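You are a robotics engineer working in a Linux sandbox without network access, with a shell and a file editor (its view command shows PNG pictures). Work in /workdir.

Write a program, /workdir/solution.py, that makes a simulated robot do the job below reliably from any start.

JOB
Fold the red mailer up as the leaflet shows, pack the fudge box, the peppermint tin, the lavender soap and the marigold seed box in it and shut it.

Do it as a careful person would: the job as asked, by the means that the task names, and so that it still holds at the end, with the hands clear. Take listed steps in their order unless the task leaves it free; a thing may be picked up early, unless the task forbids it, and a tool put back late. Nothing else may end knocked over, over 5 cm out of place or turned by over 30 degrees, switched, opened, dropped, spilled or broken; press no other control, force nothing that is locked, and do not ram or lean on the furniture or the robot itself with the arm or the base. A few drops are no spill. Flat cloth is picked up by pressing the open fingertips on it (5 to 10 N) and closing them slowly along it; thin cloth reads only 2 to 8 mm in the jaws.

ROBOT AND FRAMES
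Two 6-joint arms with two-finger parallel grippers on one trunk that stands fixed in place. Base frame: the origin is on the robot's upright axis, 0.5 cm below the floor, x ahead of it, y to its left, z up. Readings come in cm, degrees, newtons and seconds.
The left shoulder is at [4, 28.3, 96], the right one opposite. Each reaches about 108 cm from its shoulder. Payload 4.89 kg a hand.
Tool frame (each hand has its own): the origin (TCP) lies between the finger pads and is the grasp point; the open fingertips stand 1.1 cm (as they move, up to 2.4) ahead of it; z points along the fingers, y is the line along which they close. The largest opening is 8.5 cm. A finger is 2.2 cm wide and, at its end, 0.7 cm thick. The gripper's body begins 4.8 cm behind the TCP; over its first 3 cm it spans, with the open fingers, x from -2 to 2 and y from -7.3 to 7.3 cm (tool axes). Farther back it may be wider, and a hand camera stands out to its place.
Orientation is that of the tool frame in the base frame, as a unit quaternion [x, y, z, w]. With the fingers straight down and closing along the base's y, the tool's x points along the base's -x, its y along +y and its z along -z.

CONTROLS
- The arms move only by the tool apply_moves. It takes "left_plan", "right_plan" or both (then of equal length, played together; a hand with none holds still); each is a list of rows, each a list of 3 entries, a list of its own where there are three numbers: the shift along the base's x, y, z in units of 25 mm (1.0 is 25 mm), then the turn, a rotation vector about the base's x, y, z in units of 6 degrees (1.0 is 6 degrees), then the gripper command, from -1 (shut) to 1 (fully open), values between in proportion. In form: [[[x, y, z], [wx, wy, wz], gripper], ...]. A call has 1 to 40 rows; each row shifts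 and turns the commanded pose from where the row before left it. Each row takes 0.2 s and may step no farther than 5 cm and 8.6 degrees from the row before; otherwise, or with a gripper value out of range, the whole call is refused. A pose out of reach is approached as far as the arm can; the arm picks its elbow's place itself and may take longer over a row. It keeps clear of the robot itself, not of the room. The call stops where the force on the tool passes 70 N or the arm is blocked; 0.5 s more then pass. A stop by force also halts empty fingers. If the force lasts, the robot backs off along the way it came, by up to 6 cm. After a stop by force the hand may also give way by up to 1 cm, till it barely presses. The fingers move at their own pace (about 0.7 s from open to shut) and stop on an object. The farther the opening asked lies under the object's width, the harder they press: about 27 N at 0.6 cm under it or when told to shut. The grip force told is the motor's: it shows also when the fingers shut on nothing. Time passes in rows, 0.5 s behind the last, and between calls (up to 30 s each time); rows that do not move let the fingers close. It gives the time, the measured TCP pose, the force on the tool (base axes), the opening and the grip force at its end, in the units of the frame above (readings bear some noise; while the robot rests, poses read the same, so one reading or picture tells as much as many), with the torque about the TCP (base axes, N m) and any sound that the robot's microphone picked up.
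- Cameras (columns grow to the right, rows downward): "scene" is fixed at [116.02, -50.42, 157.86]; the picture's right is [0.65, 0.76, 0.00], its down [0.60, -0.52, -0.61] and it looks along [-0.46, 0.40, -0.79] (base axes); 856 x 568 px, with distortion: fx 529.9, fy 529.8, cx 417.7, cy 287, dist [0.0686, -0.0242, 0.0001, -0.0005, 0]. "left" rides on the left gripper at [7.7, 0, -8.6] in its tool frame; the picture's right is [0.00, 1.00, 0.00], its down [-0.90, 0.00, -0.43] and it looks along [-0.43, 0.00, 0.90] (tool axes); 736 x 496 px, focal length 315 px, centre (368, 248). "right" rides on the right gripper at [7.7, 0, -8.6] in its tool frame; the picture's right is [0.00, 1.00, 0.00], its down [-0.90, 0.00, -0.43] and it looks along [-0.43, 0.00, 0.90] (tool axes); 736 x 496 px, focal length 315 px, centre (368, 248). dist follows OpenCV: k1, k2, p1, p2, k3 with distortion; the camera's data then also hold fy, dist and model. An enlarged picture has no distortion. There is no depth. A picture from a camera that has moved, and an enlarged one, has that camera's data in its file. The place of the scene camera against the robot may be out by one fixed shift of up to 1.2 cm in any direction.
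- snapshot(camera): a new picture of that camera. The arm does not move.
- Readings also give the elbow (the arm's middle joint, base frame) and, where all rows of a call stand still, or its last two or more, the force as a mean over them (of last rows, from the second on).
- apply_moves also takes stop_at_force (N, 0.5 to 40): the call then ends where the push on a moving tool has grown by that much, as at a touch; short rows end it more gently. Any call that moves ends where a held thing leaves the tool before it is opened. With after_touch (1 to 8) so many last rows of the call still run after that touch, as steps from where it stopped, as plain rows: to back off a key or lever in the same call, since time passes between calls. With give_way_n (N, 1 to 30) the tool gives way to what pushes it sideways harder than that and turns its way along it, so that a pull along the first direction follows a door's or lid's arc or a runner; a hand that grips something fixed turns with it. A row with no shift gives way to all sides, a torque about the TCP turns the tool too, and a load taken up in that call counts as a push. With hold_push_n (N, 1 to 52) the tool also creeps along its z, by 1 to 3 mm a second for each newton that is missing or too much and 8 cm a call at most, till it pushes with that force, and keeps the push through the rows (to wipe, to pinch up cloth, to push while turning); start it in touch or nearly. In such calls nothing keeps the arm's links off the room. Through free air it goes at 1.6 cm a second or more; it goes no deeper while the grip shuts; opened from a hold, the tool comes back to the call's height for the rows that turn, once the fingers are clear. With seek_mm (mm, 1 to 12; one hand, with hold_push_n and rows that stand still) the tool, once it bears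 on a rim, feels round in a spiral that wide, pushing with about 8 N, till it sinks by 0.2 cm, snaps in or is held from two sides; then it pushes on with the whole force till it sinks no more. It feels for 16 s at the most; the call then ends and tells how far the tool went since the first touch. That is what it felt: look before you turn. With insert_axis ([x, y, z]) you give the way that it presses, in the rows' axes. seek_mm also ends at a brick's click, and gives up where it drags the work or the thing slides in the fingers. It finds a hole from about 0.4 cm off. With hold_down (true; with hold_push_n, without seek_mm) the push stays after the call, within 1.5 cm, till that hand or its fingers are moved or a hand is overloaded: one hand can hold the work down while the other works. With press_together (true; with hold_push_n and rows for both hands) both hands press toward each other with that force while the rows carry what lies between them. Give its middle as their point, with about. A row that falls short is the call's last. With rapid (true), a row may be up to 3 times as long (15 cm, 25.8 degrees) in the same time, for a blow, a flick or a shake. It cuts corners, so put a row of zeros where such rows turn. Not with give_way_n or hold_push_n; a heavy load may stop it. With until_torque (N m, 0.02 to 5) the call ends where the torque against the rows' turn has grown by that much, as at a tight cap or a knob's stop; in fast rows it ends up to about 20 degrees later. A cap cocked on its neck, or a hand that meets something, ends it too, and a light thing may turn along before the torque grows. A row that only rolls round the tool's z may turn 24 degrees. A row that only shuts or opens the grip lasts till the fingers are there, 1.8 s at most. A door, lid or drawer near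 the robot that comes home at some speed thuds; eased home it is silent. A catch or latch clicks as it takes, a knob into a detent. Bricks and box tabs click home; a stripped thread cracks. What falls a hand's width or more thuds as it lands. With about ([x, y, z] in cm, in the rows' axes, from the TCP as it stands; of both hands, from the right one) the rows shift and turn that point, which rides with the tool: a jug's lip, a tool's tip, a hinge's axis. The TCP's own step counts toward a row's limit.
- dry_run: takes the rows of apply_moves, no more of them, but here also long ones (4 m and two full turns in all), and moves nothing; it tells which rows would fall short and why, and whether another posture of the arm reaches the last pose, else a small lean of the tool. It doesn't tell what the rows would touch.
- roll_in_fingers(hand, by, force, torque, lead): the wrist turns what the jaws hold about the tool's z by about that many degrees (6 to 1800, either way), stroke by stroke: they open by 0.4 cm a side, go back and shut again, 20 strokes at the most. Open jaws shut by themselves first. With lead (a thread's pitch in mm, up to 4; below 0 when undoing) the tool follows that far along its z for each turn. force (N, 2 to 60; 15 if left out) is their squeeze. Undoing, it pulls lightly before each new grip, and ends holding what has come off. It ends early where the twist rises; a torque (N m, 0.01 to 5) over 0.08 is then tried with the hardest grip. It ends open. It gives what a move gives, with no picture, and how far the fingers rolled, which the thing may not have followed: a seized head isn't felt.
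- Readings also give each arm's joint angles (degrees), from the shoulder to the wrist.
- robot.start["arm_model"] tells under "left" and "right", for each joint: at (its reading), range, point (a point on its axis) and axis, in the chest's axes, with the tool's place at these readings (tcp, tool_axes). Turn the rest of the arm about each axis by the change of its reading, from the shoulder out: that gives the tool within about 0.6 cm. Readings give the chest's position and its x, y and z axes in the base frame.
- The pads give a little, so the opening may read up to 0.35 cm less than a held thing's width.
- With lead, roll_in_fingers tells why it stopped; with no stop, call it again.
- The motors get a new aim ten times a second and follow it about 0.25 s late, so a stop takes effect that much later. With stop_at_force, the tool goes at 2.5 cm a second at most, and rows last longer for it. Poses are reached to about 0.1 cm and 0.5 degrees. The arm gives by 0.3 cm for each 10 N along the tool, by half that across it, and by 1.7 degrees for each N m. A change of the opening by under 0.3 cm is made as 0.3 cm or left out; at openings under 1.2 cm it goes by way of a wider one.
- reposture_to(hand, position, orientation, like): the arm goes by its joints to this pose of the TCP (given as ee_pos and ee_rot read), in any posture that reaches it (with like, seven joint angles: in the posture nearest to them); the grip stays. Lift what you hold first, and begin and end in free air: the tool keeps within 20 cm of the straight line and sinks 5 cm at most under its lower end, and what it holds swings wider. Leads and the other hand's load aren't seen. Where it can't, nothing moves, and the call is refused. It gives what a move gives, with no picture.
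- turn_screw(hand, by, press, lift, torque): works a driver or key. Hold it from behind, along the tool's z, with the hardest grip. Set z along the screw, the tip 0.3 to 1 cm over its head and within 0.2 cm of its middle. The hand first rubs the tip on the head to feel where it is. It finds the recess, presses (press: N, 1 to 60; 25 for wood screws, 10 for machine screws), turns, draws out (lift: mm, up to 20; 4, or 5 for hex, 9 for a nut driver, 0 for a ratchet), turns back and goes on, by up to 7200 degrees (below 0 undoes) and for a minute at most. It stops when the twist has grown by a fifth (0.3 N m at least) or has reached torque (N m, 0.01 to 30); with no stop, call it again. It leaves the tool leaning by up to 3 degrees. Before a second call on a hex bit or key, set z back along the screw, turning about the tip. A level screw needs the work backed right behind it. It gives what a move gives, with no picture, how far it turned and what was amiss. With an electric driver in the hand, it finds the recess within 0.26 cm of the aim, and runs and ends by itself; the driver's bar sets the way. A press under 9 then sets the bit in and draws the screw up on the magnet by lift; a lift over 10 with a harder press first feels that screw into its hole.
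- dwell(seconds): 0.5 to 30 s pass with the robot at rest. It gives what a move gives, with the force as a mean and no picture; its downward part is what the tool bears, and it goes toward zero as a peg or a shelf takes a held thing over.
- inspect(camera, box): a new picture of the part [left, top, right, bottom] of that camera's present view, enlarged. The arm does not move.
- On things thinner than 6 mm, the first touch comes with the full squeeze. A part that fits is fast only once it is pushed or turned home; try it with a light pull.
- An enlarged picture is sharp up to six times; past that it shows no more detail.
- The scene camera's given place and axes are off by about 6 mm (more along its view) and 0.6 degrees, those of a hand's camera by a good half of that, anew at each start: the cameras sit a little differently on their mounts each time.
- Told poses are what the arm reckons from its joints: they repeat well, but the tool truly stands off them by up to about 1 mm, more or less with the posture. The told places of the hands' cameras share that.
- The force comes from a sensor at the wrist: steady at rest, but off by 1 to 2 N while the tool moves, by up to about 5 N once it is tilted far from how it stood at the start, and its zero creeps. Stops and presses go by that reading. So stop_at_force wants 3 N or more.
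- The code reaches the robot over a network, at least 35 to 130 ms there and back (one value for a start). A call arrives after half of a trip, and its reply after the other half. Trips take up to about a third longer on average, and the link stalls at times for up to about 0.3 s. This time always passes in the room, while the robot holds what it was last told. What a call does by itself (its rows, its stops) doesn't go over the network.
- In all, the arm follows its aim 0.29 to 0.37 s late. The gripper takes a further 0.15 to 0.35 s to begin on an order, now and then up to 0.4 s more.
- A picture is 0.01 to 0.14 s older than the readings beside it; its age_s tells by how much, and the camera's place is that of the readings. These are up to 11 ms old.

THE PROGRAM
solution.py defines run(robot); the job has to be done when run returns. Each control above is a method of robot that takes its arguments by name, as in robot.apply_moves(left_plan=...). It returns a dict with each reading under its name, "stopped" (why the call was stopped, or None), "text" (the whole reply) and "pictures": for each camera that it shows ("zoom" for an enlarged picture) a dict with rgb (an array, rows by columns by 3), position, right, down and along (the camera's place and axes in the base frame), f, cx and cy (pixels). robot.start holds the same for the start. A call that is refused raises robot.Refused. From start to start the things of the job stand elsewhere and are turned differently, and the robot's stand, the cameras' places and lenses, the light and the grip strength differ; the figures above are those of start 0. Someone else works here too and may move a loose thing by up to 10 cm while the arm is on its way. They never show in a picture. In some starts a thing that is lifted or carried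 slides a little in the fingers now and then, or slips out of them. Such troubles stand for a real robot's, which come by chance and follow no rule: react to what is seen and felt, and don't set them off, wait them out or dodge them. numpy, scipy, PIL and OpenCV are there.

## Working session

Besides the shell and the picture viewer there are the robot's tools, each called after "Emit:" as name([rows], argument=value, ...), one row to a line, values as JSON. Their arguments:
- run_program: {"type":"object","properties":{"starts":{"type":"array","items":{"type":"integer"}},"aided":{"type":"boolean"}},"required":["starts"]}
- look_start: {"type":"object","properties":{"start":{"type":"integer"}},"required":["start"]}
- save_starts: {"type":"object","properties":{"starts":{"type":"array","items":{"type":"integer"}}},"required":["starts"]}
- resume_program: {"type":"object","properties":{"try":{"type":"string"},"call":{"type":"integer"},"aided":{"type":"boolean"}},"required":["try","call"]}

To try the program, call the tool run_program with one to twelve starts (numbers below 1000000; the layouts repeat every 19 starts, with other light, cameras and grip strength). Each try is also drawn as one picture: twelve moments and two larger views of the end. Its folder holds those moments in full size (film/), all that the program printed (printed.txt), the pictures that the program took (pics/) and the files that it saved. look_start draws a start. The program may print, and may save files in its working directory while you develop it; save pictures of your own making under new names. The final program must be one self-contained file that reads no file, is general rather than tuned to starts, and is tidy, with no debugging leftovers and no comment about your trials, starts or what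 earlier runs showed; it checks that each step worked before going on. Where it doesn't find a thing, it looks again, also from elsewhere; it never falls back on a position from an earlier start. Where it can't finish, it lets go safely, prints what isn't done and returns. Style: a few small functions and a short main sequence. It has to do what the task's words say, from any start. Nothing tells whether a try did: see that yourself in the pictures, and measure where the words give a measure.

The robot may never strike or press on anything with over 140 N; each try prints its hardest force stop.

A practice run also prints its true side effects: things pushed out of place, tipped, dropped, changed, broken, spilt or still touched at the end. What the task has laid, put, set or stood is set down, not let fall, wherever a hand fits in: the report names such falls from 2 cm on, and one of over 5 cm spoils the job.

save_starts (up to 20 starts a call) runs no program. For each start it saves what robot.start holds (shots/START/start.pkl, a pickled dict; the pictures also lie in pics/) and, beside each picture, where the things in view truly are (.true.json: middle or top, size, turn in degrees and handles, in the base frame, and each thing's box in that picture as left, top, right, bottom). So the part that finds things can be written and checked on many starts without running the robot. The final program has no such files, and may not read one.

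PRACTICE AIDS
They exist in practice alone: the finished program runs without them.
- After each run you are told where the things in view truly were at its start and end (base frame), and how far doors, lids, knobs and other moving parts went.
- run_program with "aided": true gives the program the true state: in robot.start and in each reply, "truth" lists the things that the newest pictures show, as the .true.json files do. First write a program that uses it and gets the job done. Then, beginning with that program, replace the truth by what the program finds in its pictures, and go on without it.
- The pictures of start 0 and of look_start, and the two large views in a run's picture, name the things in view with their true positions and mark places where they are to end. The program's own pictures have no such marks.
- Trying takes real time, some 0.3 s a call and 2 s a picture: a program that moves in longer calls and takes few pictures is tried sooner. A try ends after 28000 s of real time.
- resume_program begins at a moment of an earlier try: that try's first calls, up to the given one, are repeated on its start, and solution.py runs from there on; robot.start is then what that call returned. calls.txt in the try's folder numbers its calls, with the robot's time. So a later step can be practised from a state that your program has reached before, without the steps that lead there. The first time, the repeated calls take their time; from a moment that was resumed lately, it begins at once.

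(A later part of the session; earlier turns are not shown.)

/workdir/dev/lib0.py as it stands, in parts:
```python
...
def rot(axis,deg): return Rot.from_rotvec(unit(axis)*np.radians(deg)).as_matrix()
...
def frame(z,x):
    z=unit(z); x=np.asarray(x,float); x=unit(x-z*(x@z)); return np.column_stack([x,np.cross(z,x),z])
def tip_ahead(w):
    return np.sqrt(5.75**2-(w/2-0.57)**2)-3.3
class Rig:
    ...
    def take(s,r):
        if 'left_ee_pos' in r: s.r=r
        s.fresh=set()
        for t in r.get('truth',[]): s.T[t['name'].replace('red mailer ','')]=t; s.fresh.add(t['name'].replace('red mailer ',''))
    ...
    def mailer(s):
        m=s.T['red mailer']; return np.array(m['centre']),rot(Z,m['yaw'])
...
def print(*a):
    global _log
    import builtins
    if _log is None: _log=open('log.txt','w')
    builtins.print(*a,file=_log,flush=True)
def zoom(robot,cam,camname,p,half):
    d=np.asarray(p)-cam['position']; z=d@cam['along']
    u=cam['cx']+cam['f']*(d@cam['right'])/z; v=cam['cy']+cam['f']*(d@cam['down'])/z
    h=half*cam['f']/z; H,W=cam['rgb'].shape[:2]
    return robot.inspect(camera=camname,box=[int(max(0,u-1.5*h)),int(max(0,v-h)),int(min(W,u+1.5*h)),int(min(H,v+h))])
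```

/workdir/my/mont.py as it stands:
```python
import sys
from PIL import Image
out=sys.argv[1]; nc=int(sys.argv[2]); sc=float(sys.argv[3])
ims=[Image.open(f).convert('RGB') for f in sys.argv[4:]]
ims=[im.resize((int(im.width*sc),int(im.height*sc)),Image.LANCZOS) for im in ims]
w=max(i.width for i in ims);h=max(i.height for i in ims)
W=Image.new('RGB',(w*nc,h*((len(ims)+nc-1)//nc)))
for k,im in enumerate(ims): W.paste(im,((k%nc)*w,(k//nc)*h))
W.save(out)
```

View /workdir/my/a.png

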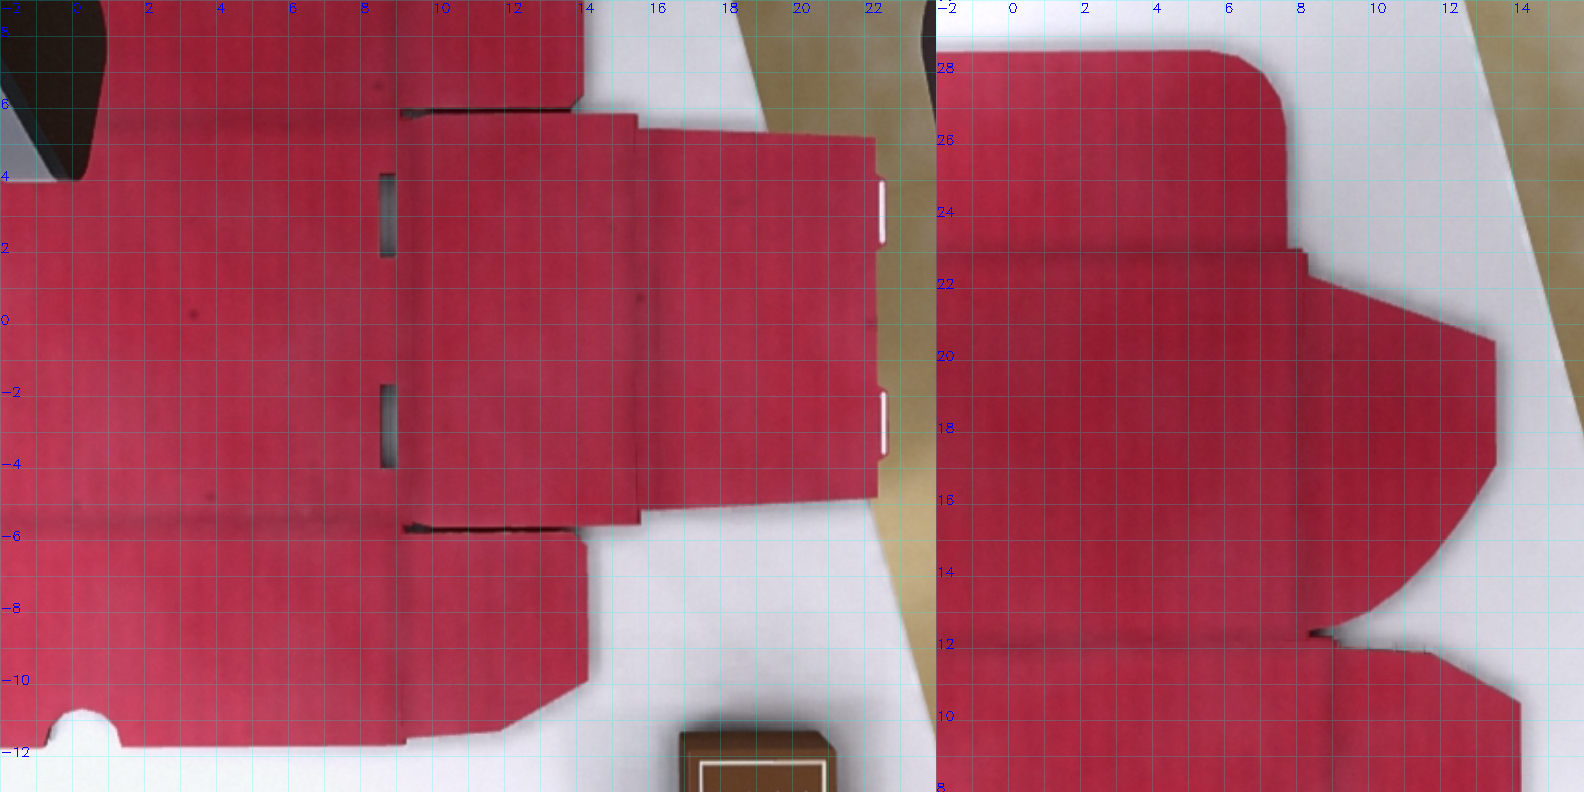

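```bash
cd /workdir && cat > dev/steps.py <<'E'
HAND={1:'right',-1:'left'}
def V(x,y,z=0.): return np.array([x,y,z],float)
def cs(a): return np.cos(np.radians(a)),np.sin(np.radians(a))
def tool(cam,lean=V(0,0)):
    R=frame(-Z,cam); n=np.linalg.norm(lean)
    return rot(np.cross(Z,lean),n)@R if n>1e-6 else R
def tip(p,R,w=0,lx=0,ly=0): return (p-R@[lx,ly,tip_ahead(w)],R,w)
def up(pose,dz): return (pose[0]+dz*Z,pose[1],pose[2])
def at_z(pose,z): return up(pose,z+2.4-pose[0][2])
class Job:
    def __init__(s,robot):
        s.robot=robot; s.g=Rig(robot); s.zt=ZT
        s.sc=robot.start['pictures'].get('scene')
        if s.sc is None:
            r=robot.snapshot(camera='scene'); s.g.take(r); s.sc=r['pictures']['scene']
        s.locate()
    def locate(s):
        c,M=s.g.mailer(); s.o=V(c[0],c[1],s.zt); s.M=M
    def W(s,path): return [(s.o+s.M@p,s.M@R,w) for p,R,w in path]
    def go(s,side,path,tag=None,**kw):
        r=s.g.go(**{HAND[side]:s.W(path)},**kw)
        if tag: s.say(side,tag)
        return r
    def here(s,side):
        h=HAND[side]; return (s.M.T@(s.g.p[h]-s.o),s.M.T@s.g.R[h],s.g.w[h])
    def say(s,side,tag):
        g=s.g; r=g.r; h=HAND[side]; m=g.T['red mailer']
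        extra=[l for l in r['text'].split('\n') if not l.startswith(('left','right','time','chest'))]
        print(f"[{tag}] t={r['time_s']} d={s.M.T@(np.array(r[h+'_ee_pos'])-g.p[h])} F={(s.M.T@r[h+'_ft_force']).round(1)} w={r[h+'_gripper_width']} hold={r[HAND[-side]+'_ft_force'][2]}",
            (s.M.T@(m['centre']-s.o)).round(1),m['yaw'],m['tilt'],' '.join(''.join(x[0] for x in n.split())+'='+str(round(t['now'])) for n,t in sorted(g.T.items()) if 'now' in t and n in g.fresh and abs(t['now'])>0.5),*extra)
    def dwell(s,side,t,tag=None):
        s.g.take(s.robot.dwell(seconds=t))
        if tag: s.say(side,tag)
    def pic(s,p=V(0,0,6),half=14): s.g.take(zoom(s.robot,s.sc,'scene',s.o+s.M@p,half))
    def travel(s,side,pose,z):
        a=s.here(side)
        return [at_z(a,max(z,a[0][2]-2.4)),at_z(pose,z),pose]

def side_hold(s): return tip(V(15*s,0,0.3),tool(s*X,35*s*X),5,1.1)
def base_hold(s): return tip(V(3.3*s,0.5,0.3),tool(-Y,V(8*s,-15)),0)
def hold(j,s,pose,z=12):
    j.go(s,j.travel(s,up(pose,1.2),z))
    j.go(s,[up(pose,-1.2)],'hold',step=0.6)
def pry(edge,n,cam,press):
    t=np.cross(Z,n); R0=tool(cam)
    def corner(k,out,z,yaw,roll,back=0):
        R=rot(t,back)@rot(Z,yaw)@rot(n,roll)@R0
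        return tip(edge+k*1.7*t+out*n+z*Z,R,2,-1.1*np.sign(cam@n),k*1.7*np.sign(R0[:,1]@t))
    return corner,[corner(1,1,1,10,0),corner(1,1,-.12,10,0),corner(1,-press,-.12,10,0),corner(1,-press,.65,10,11),corner(1,-press,.65,0,11),corner(-1,-press,0,-10,11)]
def lift_arc(corner,L,press,angles,back):
    out=[]
    for a in angles:
        c,s=cs(a); f=min(1,((L-press)*s-0.5)/1.5)
        out.append(corner(-1,(L-press)*c-L-0.008*back*f,(L-press)*s-0.5,-10*(1-f),11*(1-f),back*f))
    return out
def front_wall(j,s,x):
    corner,path=pry(V(x,-11.9),-Y,-Y,0.4)
    j.go(s,j.travel(s,path[0],10))
    j.go(s,path[1:3],'pry in',step=0.5)
    j.go(s,path[3:]+lift_arc(corner,6.25,0.4,(10,15,20,30),25),'pried',step=0.6,turn=5)
    R=tool(-Y,-25*Y)
    def face(a,r=4.5):
        c,n=cs(a); return tip(V(x,-5.65-r*c-.15*n,.15+r*n-.15*c),R,2,-1.1)
    j.go(s,[face(40,5.4),face(55,4.9)]+[face(a) for a in (70,85,100,115,128,139)],'over',step=1.5)
    j.dwell(s,4,'held')
    j.go(s,[face(a) for a in (120,100,80,60)]+[face(60,8)],'off',step=2)
def back_wall(j,s,x):
    corner,path=pry(V(x,28.5),Y,-Y,0.3)
    j.go(s,j.travel(s,path[0],10))
    j.go(s,path[1:3],'pry in',step=0.5)
    j.go(s,path[3:]+lift_arc(corner,22.85,0.3,(3,5,10,15),12),'pried',step=1,turn=5)
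    R=tool(-Y,12*Y)
    def face(a,r=20.5):
        c,n=cs(a); return tip(V(x,5.65+r*c+.15*n,.15+r*n-.15*c),R,2,1.1)
    j.go(s,[face(22,22.4),face(30,22.1),face(40,21.6),face(50,21),face(60)],'60',step=2)
    j.go(s,[face(a) for a in range(70,141,10)]+[face(142)],'over',step=4)
    j.dwell(s,4,'held'); j.pic()
    j.go(s,[face(a) for a in range(130,69,-10)]+[face(70,27)],'off',step=4)
def ear(j,s,e,wall=81,top=150):
    hy=5.65+2.5/np.tan(np.radians(wall))
    def pose(a,r=4.0):
        c,n=cs(a); f=np.clip((a-75)/60,0,1)
        cc,cn=cs(35*f); lc,ln=cs(60*f)
        R=tool(V(s*cc,-e*cn),(35-10*f)*V(s*lc,-e*ln))
        return tip(V(s*(9+r*c),e*(hy-r*n),2.3),R)
    start=pose(-35,4.8); out=(start[0]+4*s*X,start[1],0)
    gate=tip(V(18*s,0,3),start[1])
    j.go(s,[gate,out,start],'behind')
    j.go(s,[pose(a) for a in (-10,15,35,55,75)],'ear 90',step=1.6)
    j.go(s,[pose(a) for a in (90,105,120,top-10)],'ear over',step=1.6)
    j.dwell(s,4,'held'); j.pic(V(8*s,0,5),9)
    j.go(s,[pose(a) for a in (120,105,90,75,60)]+[gate],'off',step=2)
def raise_side(j,s):
    corner,path=pry(V(22.2*s,0),s*X,s*X,0.3)
    j.go(s,j.travel(s,path[0],3))
    j.go(s,path[1:3],'pry in',step=0.5)
    j.go(s,path[3:]+lift_arc(corner,12.9,0.3,(5,10,15,20),15),'pried',step=0.8,turn=5)
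    R=tool(s*X,15*s*X)
    def face(a,r=10.5):
        c,n=cs(a); return tip(V(s*(9.33+r*c+.15*n),0,.15+r*n-.15*c),R,2,-1.1)
    j.go(s,[face(30,12.3),face(40,11.8),face(50,11),face(60)],'60',step=2)
    j.go(s,[face(75)],'75',step=2)
    j.go(s,[face(92)],'90',step=2)
    j.dwell(s,2,'held'); j.pic(V(8*s,0,5),9)
    j.go(s,[face(75),face(60),face(45),face(40,16)],'off',step=3)
def roll_side(j,s):
    def grip(xi,z,w,lean):
        R=tool(-Y,V(s*lean,-12)); k=np.sign(R[0,1]*s)
        return tip(V(s*xi,-0.3,z),R,w,0,-k*w/2)
    def push(a,r=10):
        c,n=cs(a); return grip(9.33+r*c+1.2,.15+r*n,4.3,15)
    j.go(s,j.travel(s,push(35,15),8)+[push(35,11)],'at side')
    j.go(s,[push(a) for a in (50,65,80,90)],'up',step=2)
    for xi,z,w,lean in ((8.5,9.8,4.3,15),(6.8,8.8,4.3,15),(5.6,7,4.3,15),(5.6,5.5,4.2,12),(6.4,4.2,3.3,6),(7.6,3.2,2,0),(8.3,3,1.3,0),(9,3,0,0)):
        j.go(s,[grip(xi,z,w,lean)]*2,f'roll {xi} {z}',step=1)
        if z in (7,4.2) or w==0: j.pic(V(8*s,0,5),7)
    j.go(s,[grip(7.5,3,3,0)]*4+[grip(7.5,10,3,0)],'released')
E
cat > dev/e1.py <<'E'
ZT=73.65
def run(robot):
    j=Job(robot); g=j.g
    RR=tool(-Y)
    cr=tip(V(14.08+1.4,-5.7-1.15,0.05),RR); cl=tip(V(-14.08-1.4,5.7+1.15,0.05),RR)
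    cr=tip(V(14.08+.75,-5.7-1.15,0.05),RR); cl=tip(V(-14.08-.75,5.7+1.15,0.05),RR)
    off=lambda p,d:(p[0]+d,p[1],p[2])
    g.go(left=j.W([off(cl,V(-.7,.7,10)),off(cl,V(-.7,.7,1))]),right=j.W([off(cr,V(.7,-.7,10)),off(cr,V(.7,-.7,1))]))
    g.go(left=j.W([off(cl,V(-.7,.7,0)),cl]),right=j.W([off(cr,V(.7,-.7,0)),cr]),step=0.5)
    o0,M0=j.o.copy(),j.M.copy(); L=[];R=[]
    for f in np.linspace(0,1,16)[1:]:
        j.o=o0+f*(V(58,-3,ZT)-o0); j.M=rot(Z,44*f)@M0; L+=j.W([cl]); R+=j.W([cr])
    g.go(left=L,right=R); j.say(1,'caged')
    g.go(left=j.W([off(cl,V(-.7,.7,0.2)),off(cl,V(-.7,.7,5))]),right=j.W([off(cr,V(.7,-.7,0.2)),off(cr,V(.7,-.7,5))])); j.say(1,'free')
    j.locate()
    hold(j,1,side_hold(1),5)
    front_wall(j,-1,5.5)
    j.locate()
    back_wall(j,-1,3.5)
    j.locate()
    j.go(-1,[tip(V(-20,8,26),tool(-Y)),tip(V(-18,0,10),tool(-X,-35*X))])
    ear(j,-1,1); ear(j,-1,-1)
    j.pic()
E
cat dev/lib0.py dev/steps.py dev/e1.py > solution.py
```

```text
(no output)
```

Emit:
run_program(starts=[55], aided=true)

```text
start 55: the program ran to its end; ended at 89 s after 34 calls; force stops 1, the hardest at 76 N; side effects: gift box is still touched; gift box right side is still touched; picture: runs/011_start55/film.png
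truly, at the start (base frame, cm): red mailer middle [54.5, 0.7, 73.8], turned -109.0 degrees; fudge box middle [34.1, -12.2, 74.6], turned 161.0 degrees; red mailer inside top [54.8, 0.6, 74.0], turned -109.0 degrees; peppermint tin middle [37.5, 14.6, 74.5], turned 40.0 degrees; lavender soap middle [94.4, 14.3, 74.7], turned -48.0 degrees; marigold seed box middle [105.2, -10.5, 74.5], turned 95.0 degrees; mailer leaflet middle [72.0, 36.1, 86.9], turned -4.0 degrees; red mailer left inner wall middle [60.8, 19.0, 73.8], turned to 0.0 degrees (shut 90.0, open 0.0); red mailer left wall top middle [59.7, 15.8, 73.8], turned to 0.0 degrees (shut 90.0, open 0.0); red mailer right inner wall middle [48.1, -17.7, 73.8], turned to -0.0 degrees (shut 90.0, open 0.0); red mailer left outer wall middle [58.6, 12.5, 73.8], turned to -0.0 degrees (shut 90.0, open 0.0); red mailer left front ear middle [50.0, 14.4, 73.8], turned to -0.0 degrees (shut 90.0, open 0.0); red mailer right back ear middle [58.9, -13.0, 73.8], turned to 0.0 degrees (shut 90.0, open 0.0); red mailer right wall top middle [49.2, -14.4, 73.8], turned to -0.0 degrees (shut 90.0, open 0.0); red mailer right lid wing middle [67.5, -15.0, 73.8], turned to 0.0 degrees (shut 90.0, open 0.0); red mailer right outer wall middle [50.4, -11.1, 73.8], turned to -0.0 degrees (shut 90.0, open 0.0)
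truly, at the end (base frame, cm): red mailer middle [66.2, -6.4, 73.8], turned -89.0 degrees; fudge box middle [31.8, -3.4, 74.6], turned 160.0 degrees; red mailer inside top [66.6, -6.4, 74.0], turned -89.0 degrees; peppermint tin middle [37.5, 14.6, 74.5], turned 40.0 degrees; lavender soap middle [94.4, 14.3, 74.7], turned -48.0 degrees; marigold seed box middle [105.2, -10.5, 74.5], turned 95.0 degrees; red mailer right outer wall middle [66.5, -18.9, 73.8], turned to -0.0 degrees (shut 90.0, open 0.0); red mailer right front ear middle [59.3, -18.1, 76.4], turned to 0.8 degrees (shut 90.0, open 0.0); red mailer right wall top middle [66.6, -22.4, 73.8], turned to 1.0 degrees (shut 90.0, open 0.0); red mailer right inner wall middle [66.7, -25.8, 73.9], turned to -0.0 degrees (shut 90.0, open 0.0); red mailer right back ear middle [75.1, -17.7, 73.9], turned to 1.3 degrees (shut 90.0, open 0.0); red mailer front wall middle [59.0, -6.6, 76.5], turned to 60.1 degrees (shut 90.0, open 0.0); red mailer left front ear middle [58.7, 4.9, 76.4], turned to -0.5 degrees (shut 90.0, open 0.0); red mailer left inner wall middle [65.7, 13.0, 73.8], turned to 0.1 degrees (shut 90.0, open 0.0); red mailer back wall middle [75.0, -6.2, 73.8], turned to -0.0 degrees (shut 90.0, open 0.0); red mailer left wall top middle [65.8, 9.6, 73.8], turned to -0.1 degrees (shut 90.0, open 0.0)
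truly, parts that move: red mailer left inner wall turns from 90 (shut) to 0 (open) degrees: 0 at the start, 0 to 0.3 on the way, 0.1 at the end; red mailer left wall top turns from 90 (shut) to 0 (open) degrees: 0 at the start, -0.4 to 0 on the way, -0.1 at the end; red mailer right inner wall turns from 90 (shut) to 0 (open) degrees: -0 at the start, -0 to -0 on the way, -0 at the end; red mailer left outer wall turns from 90 (shut) to 0 (open) degrees: -0 at the start, -0 to -0 on the way, 0 at the end; red mailer left front ear turns from 90 (shut) to 0 (open) degrees: -0 at the start, -0.5 to 6.6 on the way, -0.5 at the end; red mailer right back ear turns from 90 (shut) to 0 (open) degrees: 0 at the start, 0 to 2.2 on the way, 1.3 at the end; red mailer right wall top turns from 90 (shut) to 0 (open) degrees: -0 at the start, -0 to 1.5 on the way, 1 at the end; red mailer right lid wing turns from 90 (shut) to 0 (open) degrees: 0 at the start, 0 to 1.8 on the way, 1.4 at the end
```

```bash
cd /workdir; cat > my/show.sh <<'E'
d=$(ls -d /workdir/runs/* | tail -1); cat $d/log.txt | sed 's/  */ /g; s/\[ /[/g'; tail -1 $d/calls.txt; python3 /workdir/my/mont.py /workdir/my/a.png ${1:-2} ${2:-0.7} $d/pics/*zoom.png
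E
sh my/show.sh
```

```text
[caged] t=8.3 d=[0.01 -0.08 0.04] F=[-0.6 -0.3 0.5] w=0.0 hold=0.3 [0.1 -0. 0.1] -65.0 0 
[free] t=9.7 d=[-0.07 -0.06 0.03] F=[-0.2 -0.5 -0.3] w=0.0 hold=0.9 [0.1 -0. 0.1] -65.0 0 
[hold] t=15.3 d=[0.03 0.01 1.03] F=[-5.9 -5.1 25.9] w=5.03 hold=0.7 [0. 0.1 0.1] -65.0 0 
[pry in] t=20.9 d=[0.08 -0.18 0.11] F=[-0.3 -5.5 2. ] w=2.0 hold=25.6 [-0. 0.2 0.1] -65.0 0 
[pried] t=25.2 d=[0.04 -0.25 0.04] F=[-3.4 -7.6 -1.4] w=2.0 hold=23.6 [0.2 0.8 0.5] -67.0 2 fw=24 rbe=2 rfe=1 rlw=2 row=2 rwt=2
[over] t=27.6 d=[0.16 0.02 0.32] F=[-1.2 -2.1 4.8] w=2.0 hold=23.0 [0.4 1.5 0.1] -68.0 0 fw=125 rbe=1 rfe=1 rlw=1 rwt=1
[held] t=32.2 d=[0.16 0.04 0.3 ] F=[-1. -1.6 4.8] w=2.0 hold=22.9 [0.4 1.5 0.1] -68.0 0 fw=125 rbe=1 rfe=1 rlw=1 rwt=1
[off] t=34.2 d=[0.04 0.03 0.03] F=[-1.7 1.3 0.2] w=2.0 hold=23.6 [0.3 1.4 0.1] -68.0 0 fw=72 rbe=1 rfe=1 rlw=1 rwt=1
[pry in] t=40.5 d=[-0.06 0.18 0.13] F=[-1.6 3.5 0.7] w=2.0 hold=24.2 [-0. -0.1 0.1] -68.0 0 fw=72 rbe=1 rfe=1 rlw=1 rwt=1
[pried] t=41.9 d=[-0.04 0.61 -4.82] F=[0.6 0.4 1.2] w=2.0 hold=24.4 [-0. -0.1 0.1] -68.0 0 fw=72 rbe=1 rfe=1 rlw=1 rwt=1
[60] t=44.7 d=[-0.05 0.64 -4.89] F=[0.4 -0.1 1.2] w=2.0 hold=24.2 [-0. -0.1 0.1] -68.0 0 fw=72 rbe=1 rfe=1 rlw=1 rwt=1
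[over] t=47.3 d=[-0.1 0.63 -4.95] F=[0.1 -0.4 0.4] w=2.0 hold=24.6 [-0. -0.1 0.1] -68.0 0 fw=72 rbe=1 rfe=1 rlw=1 rwt=1
[held] t=51.9 d=[-0.1 0.64 -4.94] F=[0.1 -0.2 0.4] w=2.0 hold=24.6 [-0. -0.1 0.1] -68.0 0 fw=72 rbe=1 rfe=1 rlw=1 rwt=1
[off] t=54.8 d=[-0.09 0.58 -4.92] F=[1.4 -0.2 1.2] w=2.0 hold=24.5 [-0. -0.1 0.1] -68.0 0 fw=72 rbe=1 rfe=1 rlw=1 rwt=1
STOP stopped in row 5 (left hand): the force on the tool passed its limit at 76 N (the readings are from after the stop); the commanded pose is now the measured one
[behind] t=61.0 d=[0. 0. 0.] F=[-3.7 -0.7 2.6] w=0.0 hold=5.7 [0.1 0.4 0.1] -69.0 0 rbe=1 rfe=1 rwt=1 stops so far: 1, the hardest at 76 N stopped in row 5 (left hand): the force on the tool passed its limit at 76 N (the readings are from after the stop); the commanded pose is now the measured one
[ear 90] t=63.8 d=[0.02 -0.03 -0.17] F=[-1.8 0.2 -3. ] w=0.0 hold=5.2 [0.3 0.6 0.1] -70.0 0 rbe=1 rfe=1 rwt=1 stops so far: 1, the hardest at 76 N
[ear over] t=66.1 d=[0.08 -0.04 -0.19] F=[-2.5 -0.1 -1.2] w=0.0 hold=5.5 [0.3 0.6 0.1] -70.0 0 rbe=1 rfe=1 rwt=1 stops so far: 1, the hardest at 76 N
[held] t=70.7 d=[0.07 -0.04 -0.18] F=[-2.6 0.1 -1.3] w=0.0 hold=5.8 [0.3 0.6 0.1] -70.0 0 rbe=1 rfe=1 rwt=1 stops so far: 1, the hardest at 76 N
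[off] t=74.2 d=[0.09 -0.07 -0.14] F=[-1.4 0.1 -3.3] w=0.0 hold=5.8 [0.3 0.6 0.1] -70.0 0 rbe=1 rfe=1 rwt=1 stops so far: 1, the hardest at 76 N
[behind] t=76.2 d=[0.08 0. -0.14] F=[-2. -0.3 -2.8] w=0.0 hold=5.6 [0.3 0.6 0.1] -70.0 0 fw=71 rbe=1 rfe=1 rwt=1 stops so far: 1, the hardest at 76 N
[ear 90] t=78.4 d=[-0.1 0.02 0.05] F=[-6.4 -0.7 0.2] w=0.0 hold=4.5 [1.1 3.1 0.1] -80.0 0 fw=81 lfe=7 rbe=1 rfe=1 rwt=1 stops so far: 1, the hardest at 76 N
[ear over] t=80.7 d=[0. -0.04 -0.07] F=[-0.1 -1. 0. ] w=0.0 hold=5.3 [6. 4.9 0.1] -88.0 0 fw=60 rbe=1 rfe=1 rwt=1 stops so far: 1, the hardest at 76 N
[held] t=85.3 d=[0.01 0.01 -0.06] F=[0.7 -0.9 -0.2] w=0.0 hold=5.7 [6. 4.9 0.1] -88.0 0 fw=60 rbe=1 rfe=1 rwt=1 stops so far: 1, the hardest at 76 N
[off] t=88.8 d=[0.05 -0.05 -0.14] F=[-1.7 -0.4 -3.1] w=0.0 hold=5.9 [5.9 5. 0.1] -89.0 0 fw=60 rbe=1 rfe=1 rwt=1 stops so far: 1, the hardest at 76 N
34 88.9 s inspect
```

View /workdir/my/a.png

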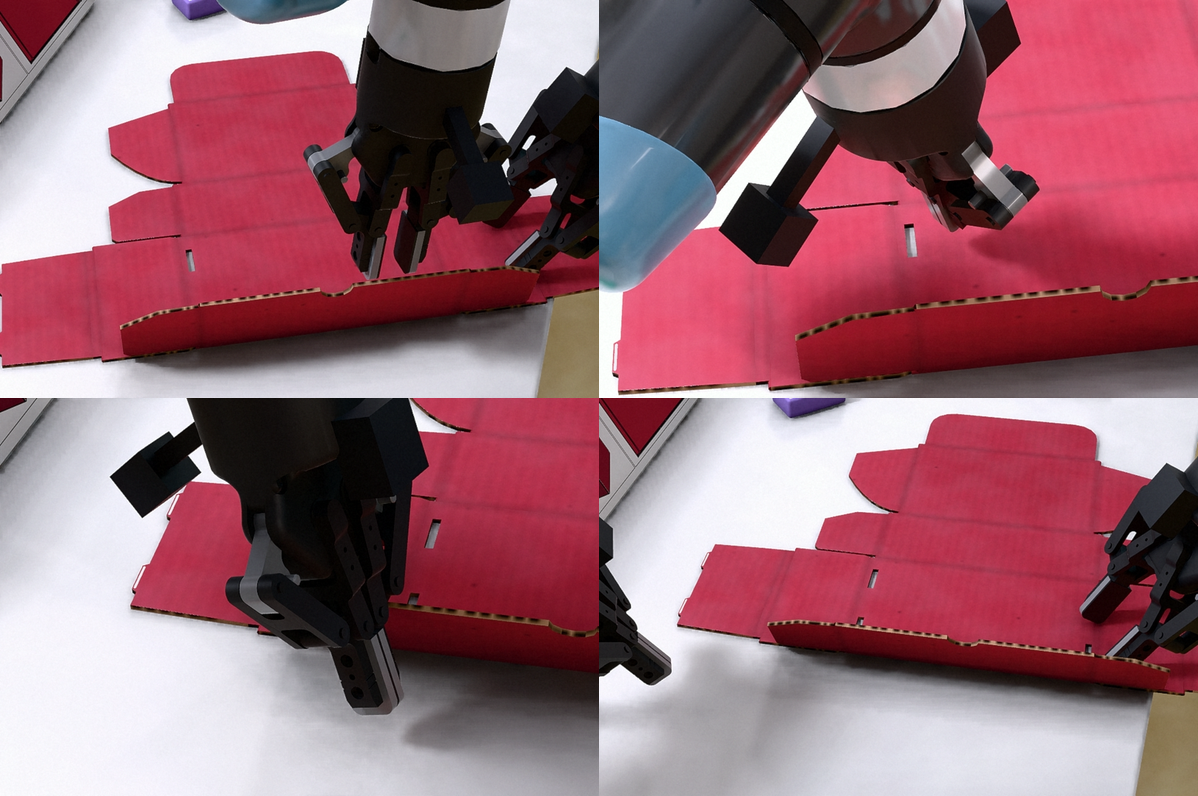

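```bash
cd /workdir && ls && ls runs dev my && cat dev/lib0.py
```

```text
dev
my
pics
runs
shots
solution.py
start0
dev:
e1.py
lib0.py
steps.py

my:
a.png
geo.py
mont.py
rect.py
scenes0.jpg
scenes12.jpg
scenes18.jpg
scenes6.jpg
show.sh
tab.py
top.py
util.py

runs:
002_start12
004_start3
005_start3
006_start3
007_start16
007_start22
008_start22
009_start22
010_start55
011_start55
import time
import numpy as np
from scipy.spatial.transform import Rotation as Rot
np.set_printoptions(precision=2, suppress=True, linewidth=200)
HANDS=('left','right')
def unit(v):
    v=np.asarray(v,float); return v/np.linalg.norm(v)
def rot(axis,deg): return Rot.from_rotvec(unit(axis)*np.radians(deg)).as_matrix()
X,Y,Z=np.eye(3)
def frame(z,x):
    z=unit(z); x=np.asarray(x,float); x=unit(x-z*(x@z)); return np.column_stack([x,np.cross(z,x),z])
def tip_ahead(w):
    return np.sqrt(5.75**2-(w/2-0.57)**2)-3.3
class Rig:
    def __init__(s,robot):
        s.robot=robot; s.T={}; s.take(robot.start); s.sync()
        s.w={h:(8.5 if s.r[h+'_gripper_width']>8.3 else 0 if s.r[h+'_gripper_width']<0.5 else s.r[h+'_gripper_width']) for h in HANDS}
    def take(s,r):
        if 'left_ee_pos' in r: s.r=r
        s.fresh=set()
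        for t in r.get('truth',[]): s.T[t['name'].replace('red mailer ','')]=t; s.fresh.add(t['name'].replace('red mailer ',''))
    def sync(s):
        s.p={h:np.array(s.r[h+'_ee_pos']) for h in HANDS}
        s.R={h:Rot.from_quat(s.r[h+'_ee_rot']).as_matrix() for h in HANDS}
    def rows(s,h,path,step,turn):
        p,R,w=s.p[h],s.R[h],s.w[h]; out=[]
        for (p1,R1,w1) in path:
            d=np.asarray(p1)-p; rv=np.degrees(Rot.from_matrix(R1@R.T).as_rotvec())
            n=int(max(1,np.ceil(np.linalg.norm(d)/step),np.ceil(np.linalg.norm(rv)/turn)))
            for k in range(n): out.append([(d/n/2.5).tolist(),(rv/n/6).tolist(),float(np.clip(w1/4.25-1,-1,1))])
            p,R,w=np.asarray(p1,float),R1,w1
        s.p[h],s.R[h],s.w[h]=p,R,w
        return out
    def go(s,step=3.5,turn=8,left=None,right=None,**kw):
        plans={h:s.rows(h,pa,step,turn) for h,pa in (('left',left),('right',right)) if pa}
        n=max(map(len,plans.values()))
        for h,pl in plans.items(): pl+= [[[0,0,0],[0,0,0],pl[-1][2]]]*(n-len(pl))
        for k in range(0,n,40):
            r=s.robot.apply_moves(**{h+'_plan':pl[k:k+40] for h,pl in plans.items()},**kw)
            s.take(r)
            if r['stopped']:
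                print('STOP',r['stopped']); s.sync(); return r
        return r
    def mailer(s):
        m=s.T['red mailer']; return np.array(m['centre']),rot(Z,m['yaw'])
    def say(s,tag,names=None):
        r=s.r; m=s.T.get('red mailer')
        print(f"[{tag}] t={r['time_s']}",*[f"{h[0]}: d={np.array(r[h+'_ee_pos'])-s.p[h]} F={r[h+'_ft_force']}" for h in HANDS],
            m['centre'],m['yaw'],m['tilt'],' '.join(''.join(x[0] for x in n.split())+'='+str(t['now']) for n,t in s.T.items() if 'now' in t and n in s.fresh and abs(t['now'])>0.5))
_log=None
def print(*a):
    global _log
    import builtins
    if _log is None: _log=open('log.txt','w')
    builtins.print(*a,file=_log,flush=True)
def zoom(robot,cam,camname,p,half):
    d=np.asarray(p)-cam['position']; z=d@cam['along']
    u=cam['cx']+cam['f']*(d@cam['right'])/z; v=cam['cy']+cam['f']*(d@cam['down'])/z
    h=half*cam['f']/z; H,W=cam['rgb'].shape[:2]
    return robot.inspect(camera=camname,box=[int(max(0,u-1.5*h)),int(max(0,v-h)),int(min(W,u+1.5*h)),int(min(H,v+h))])
```

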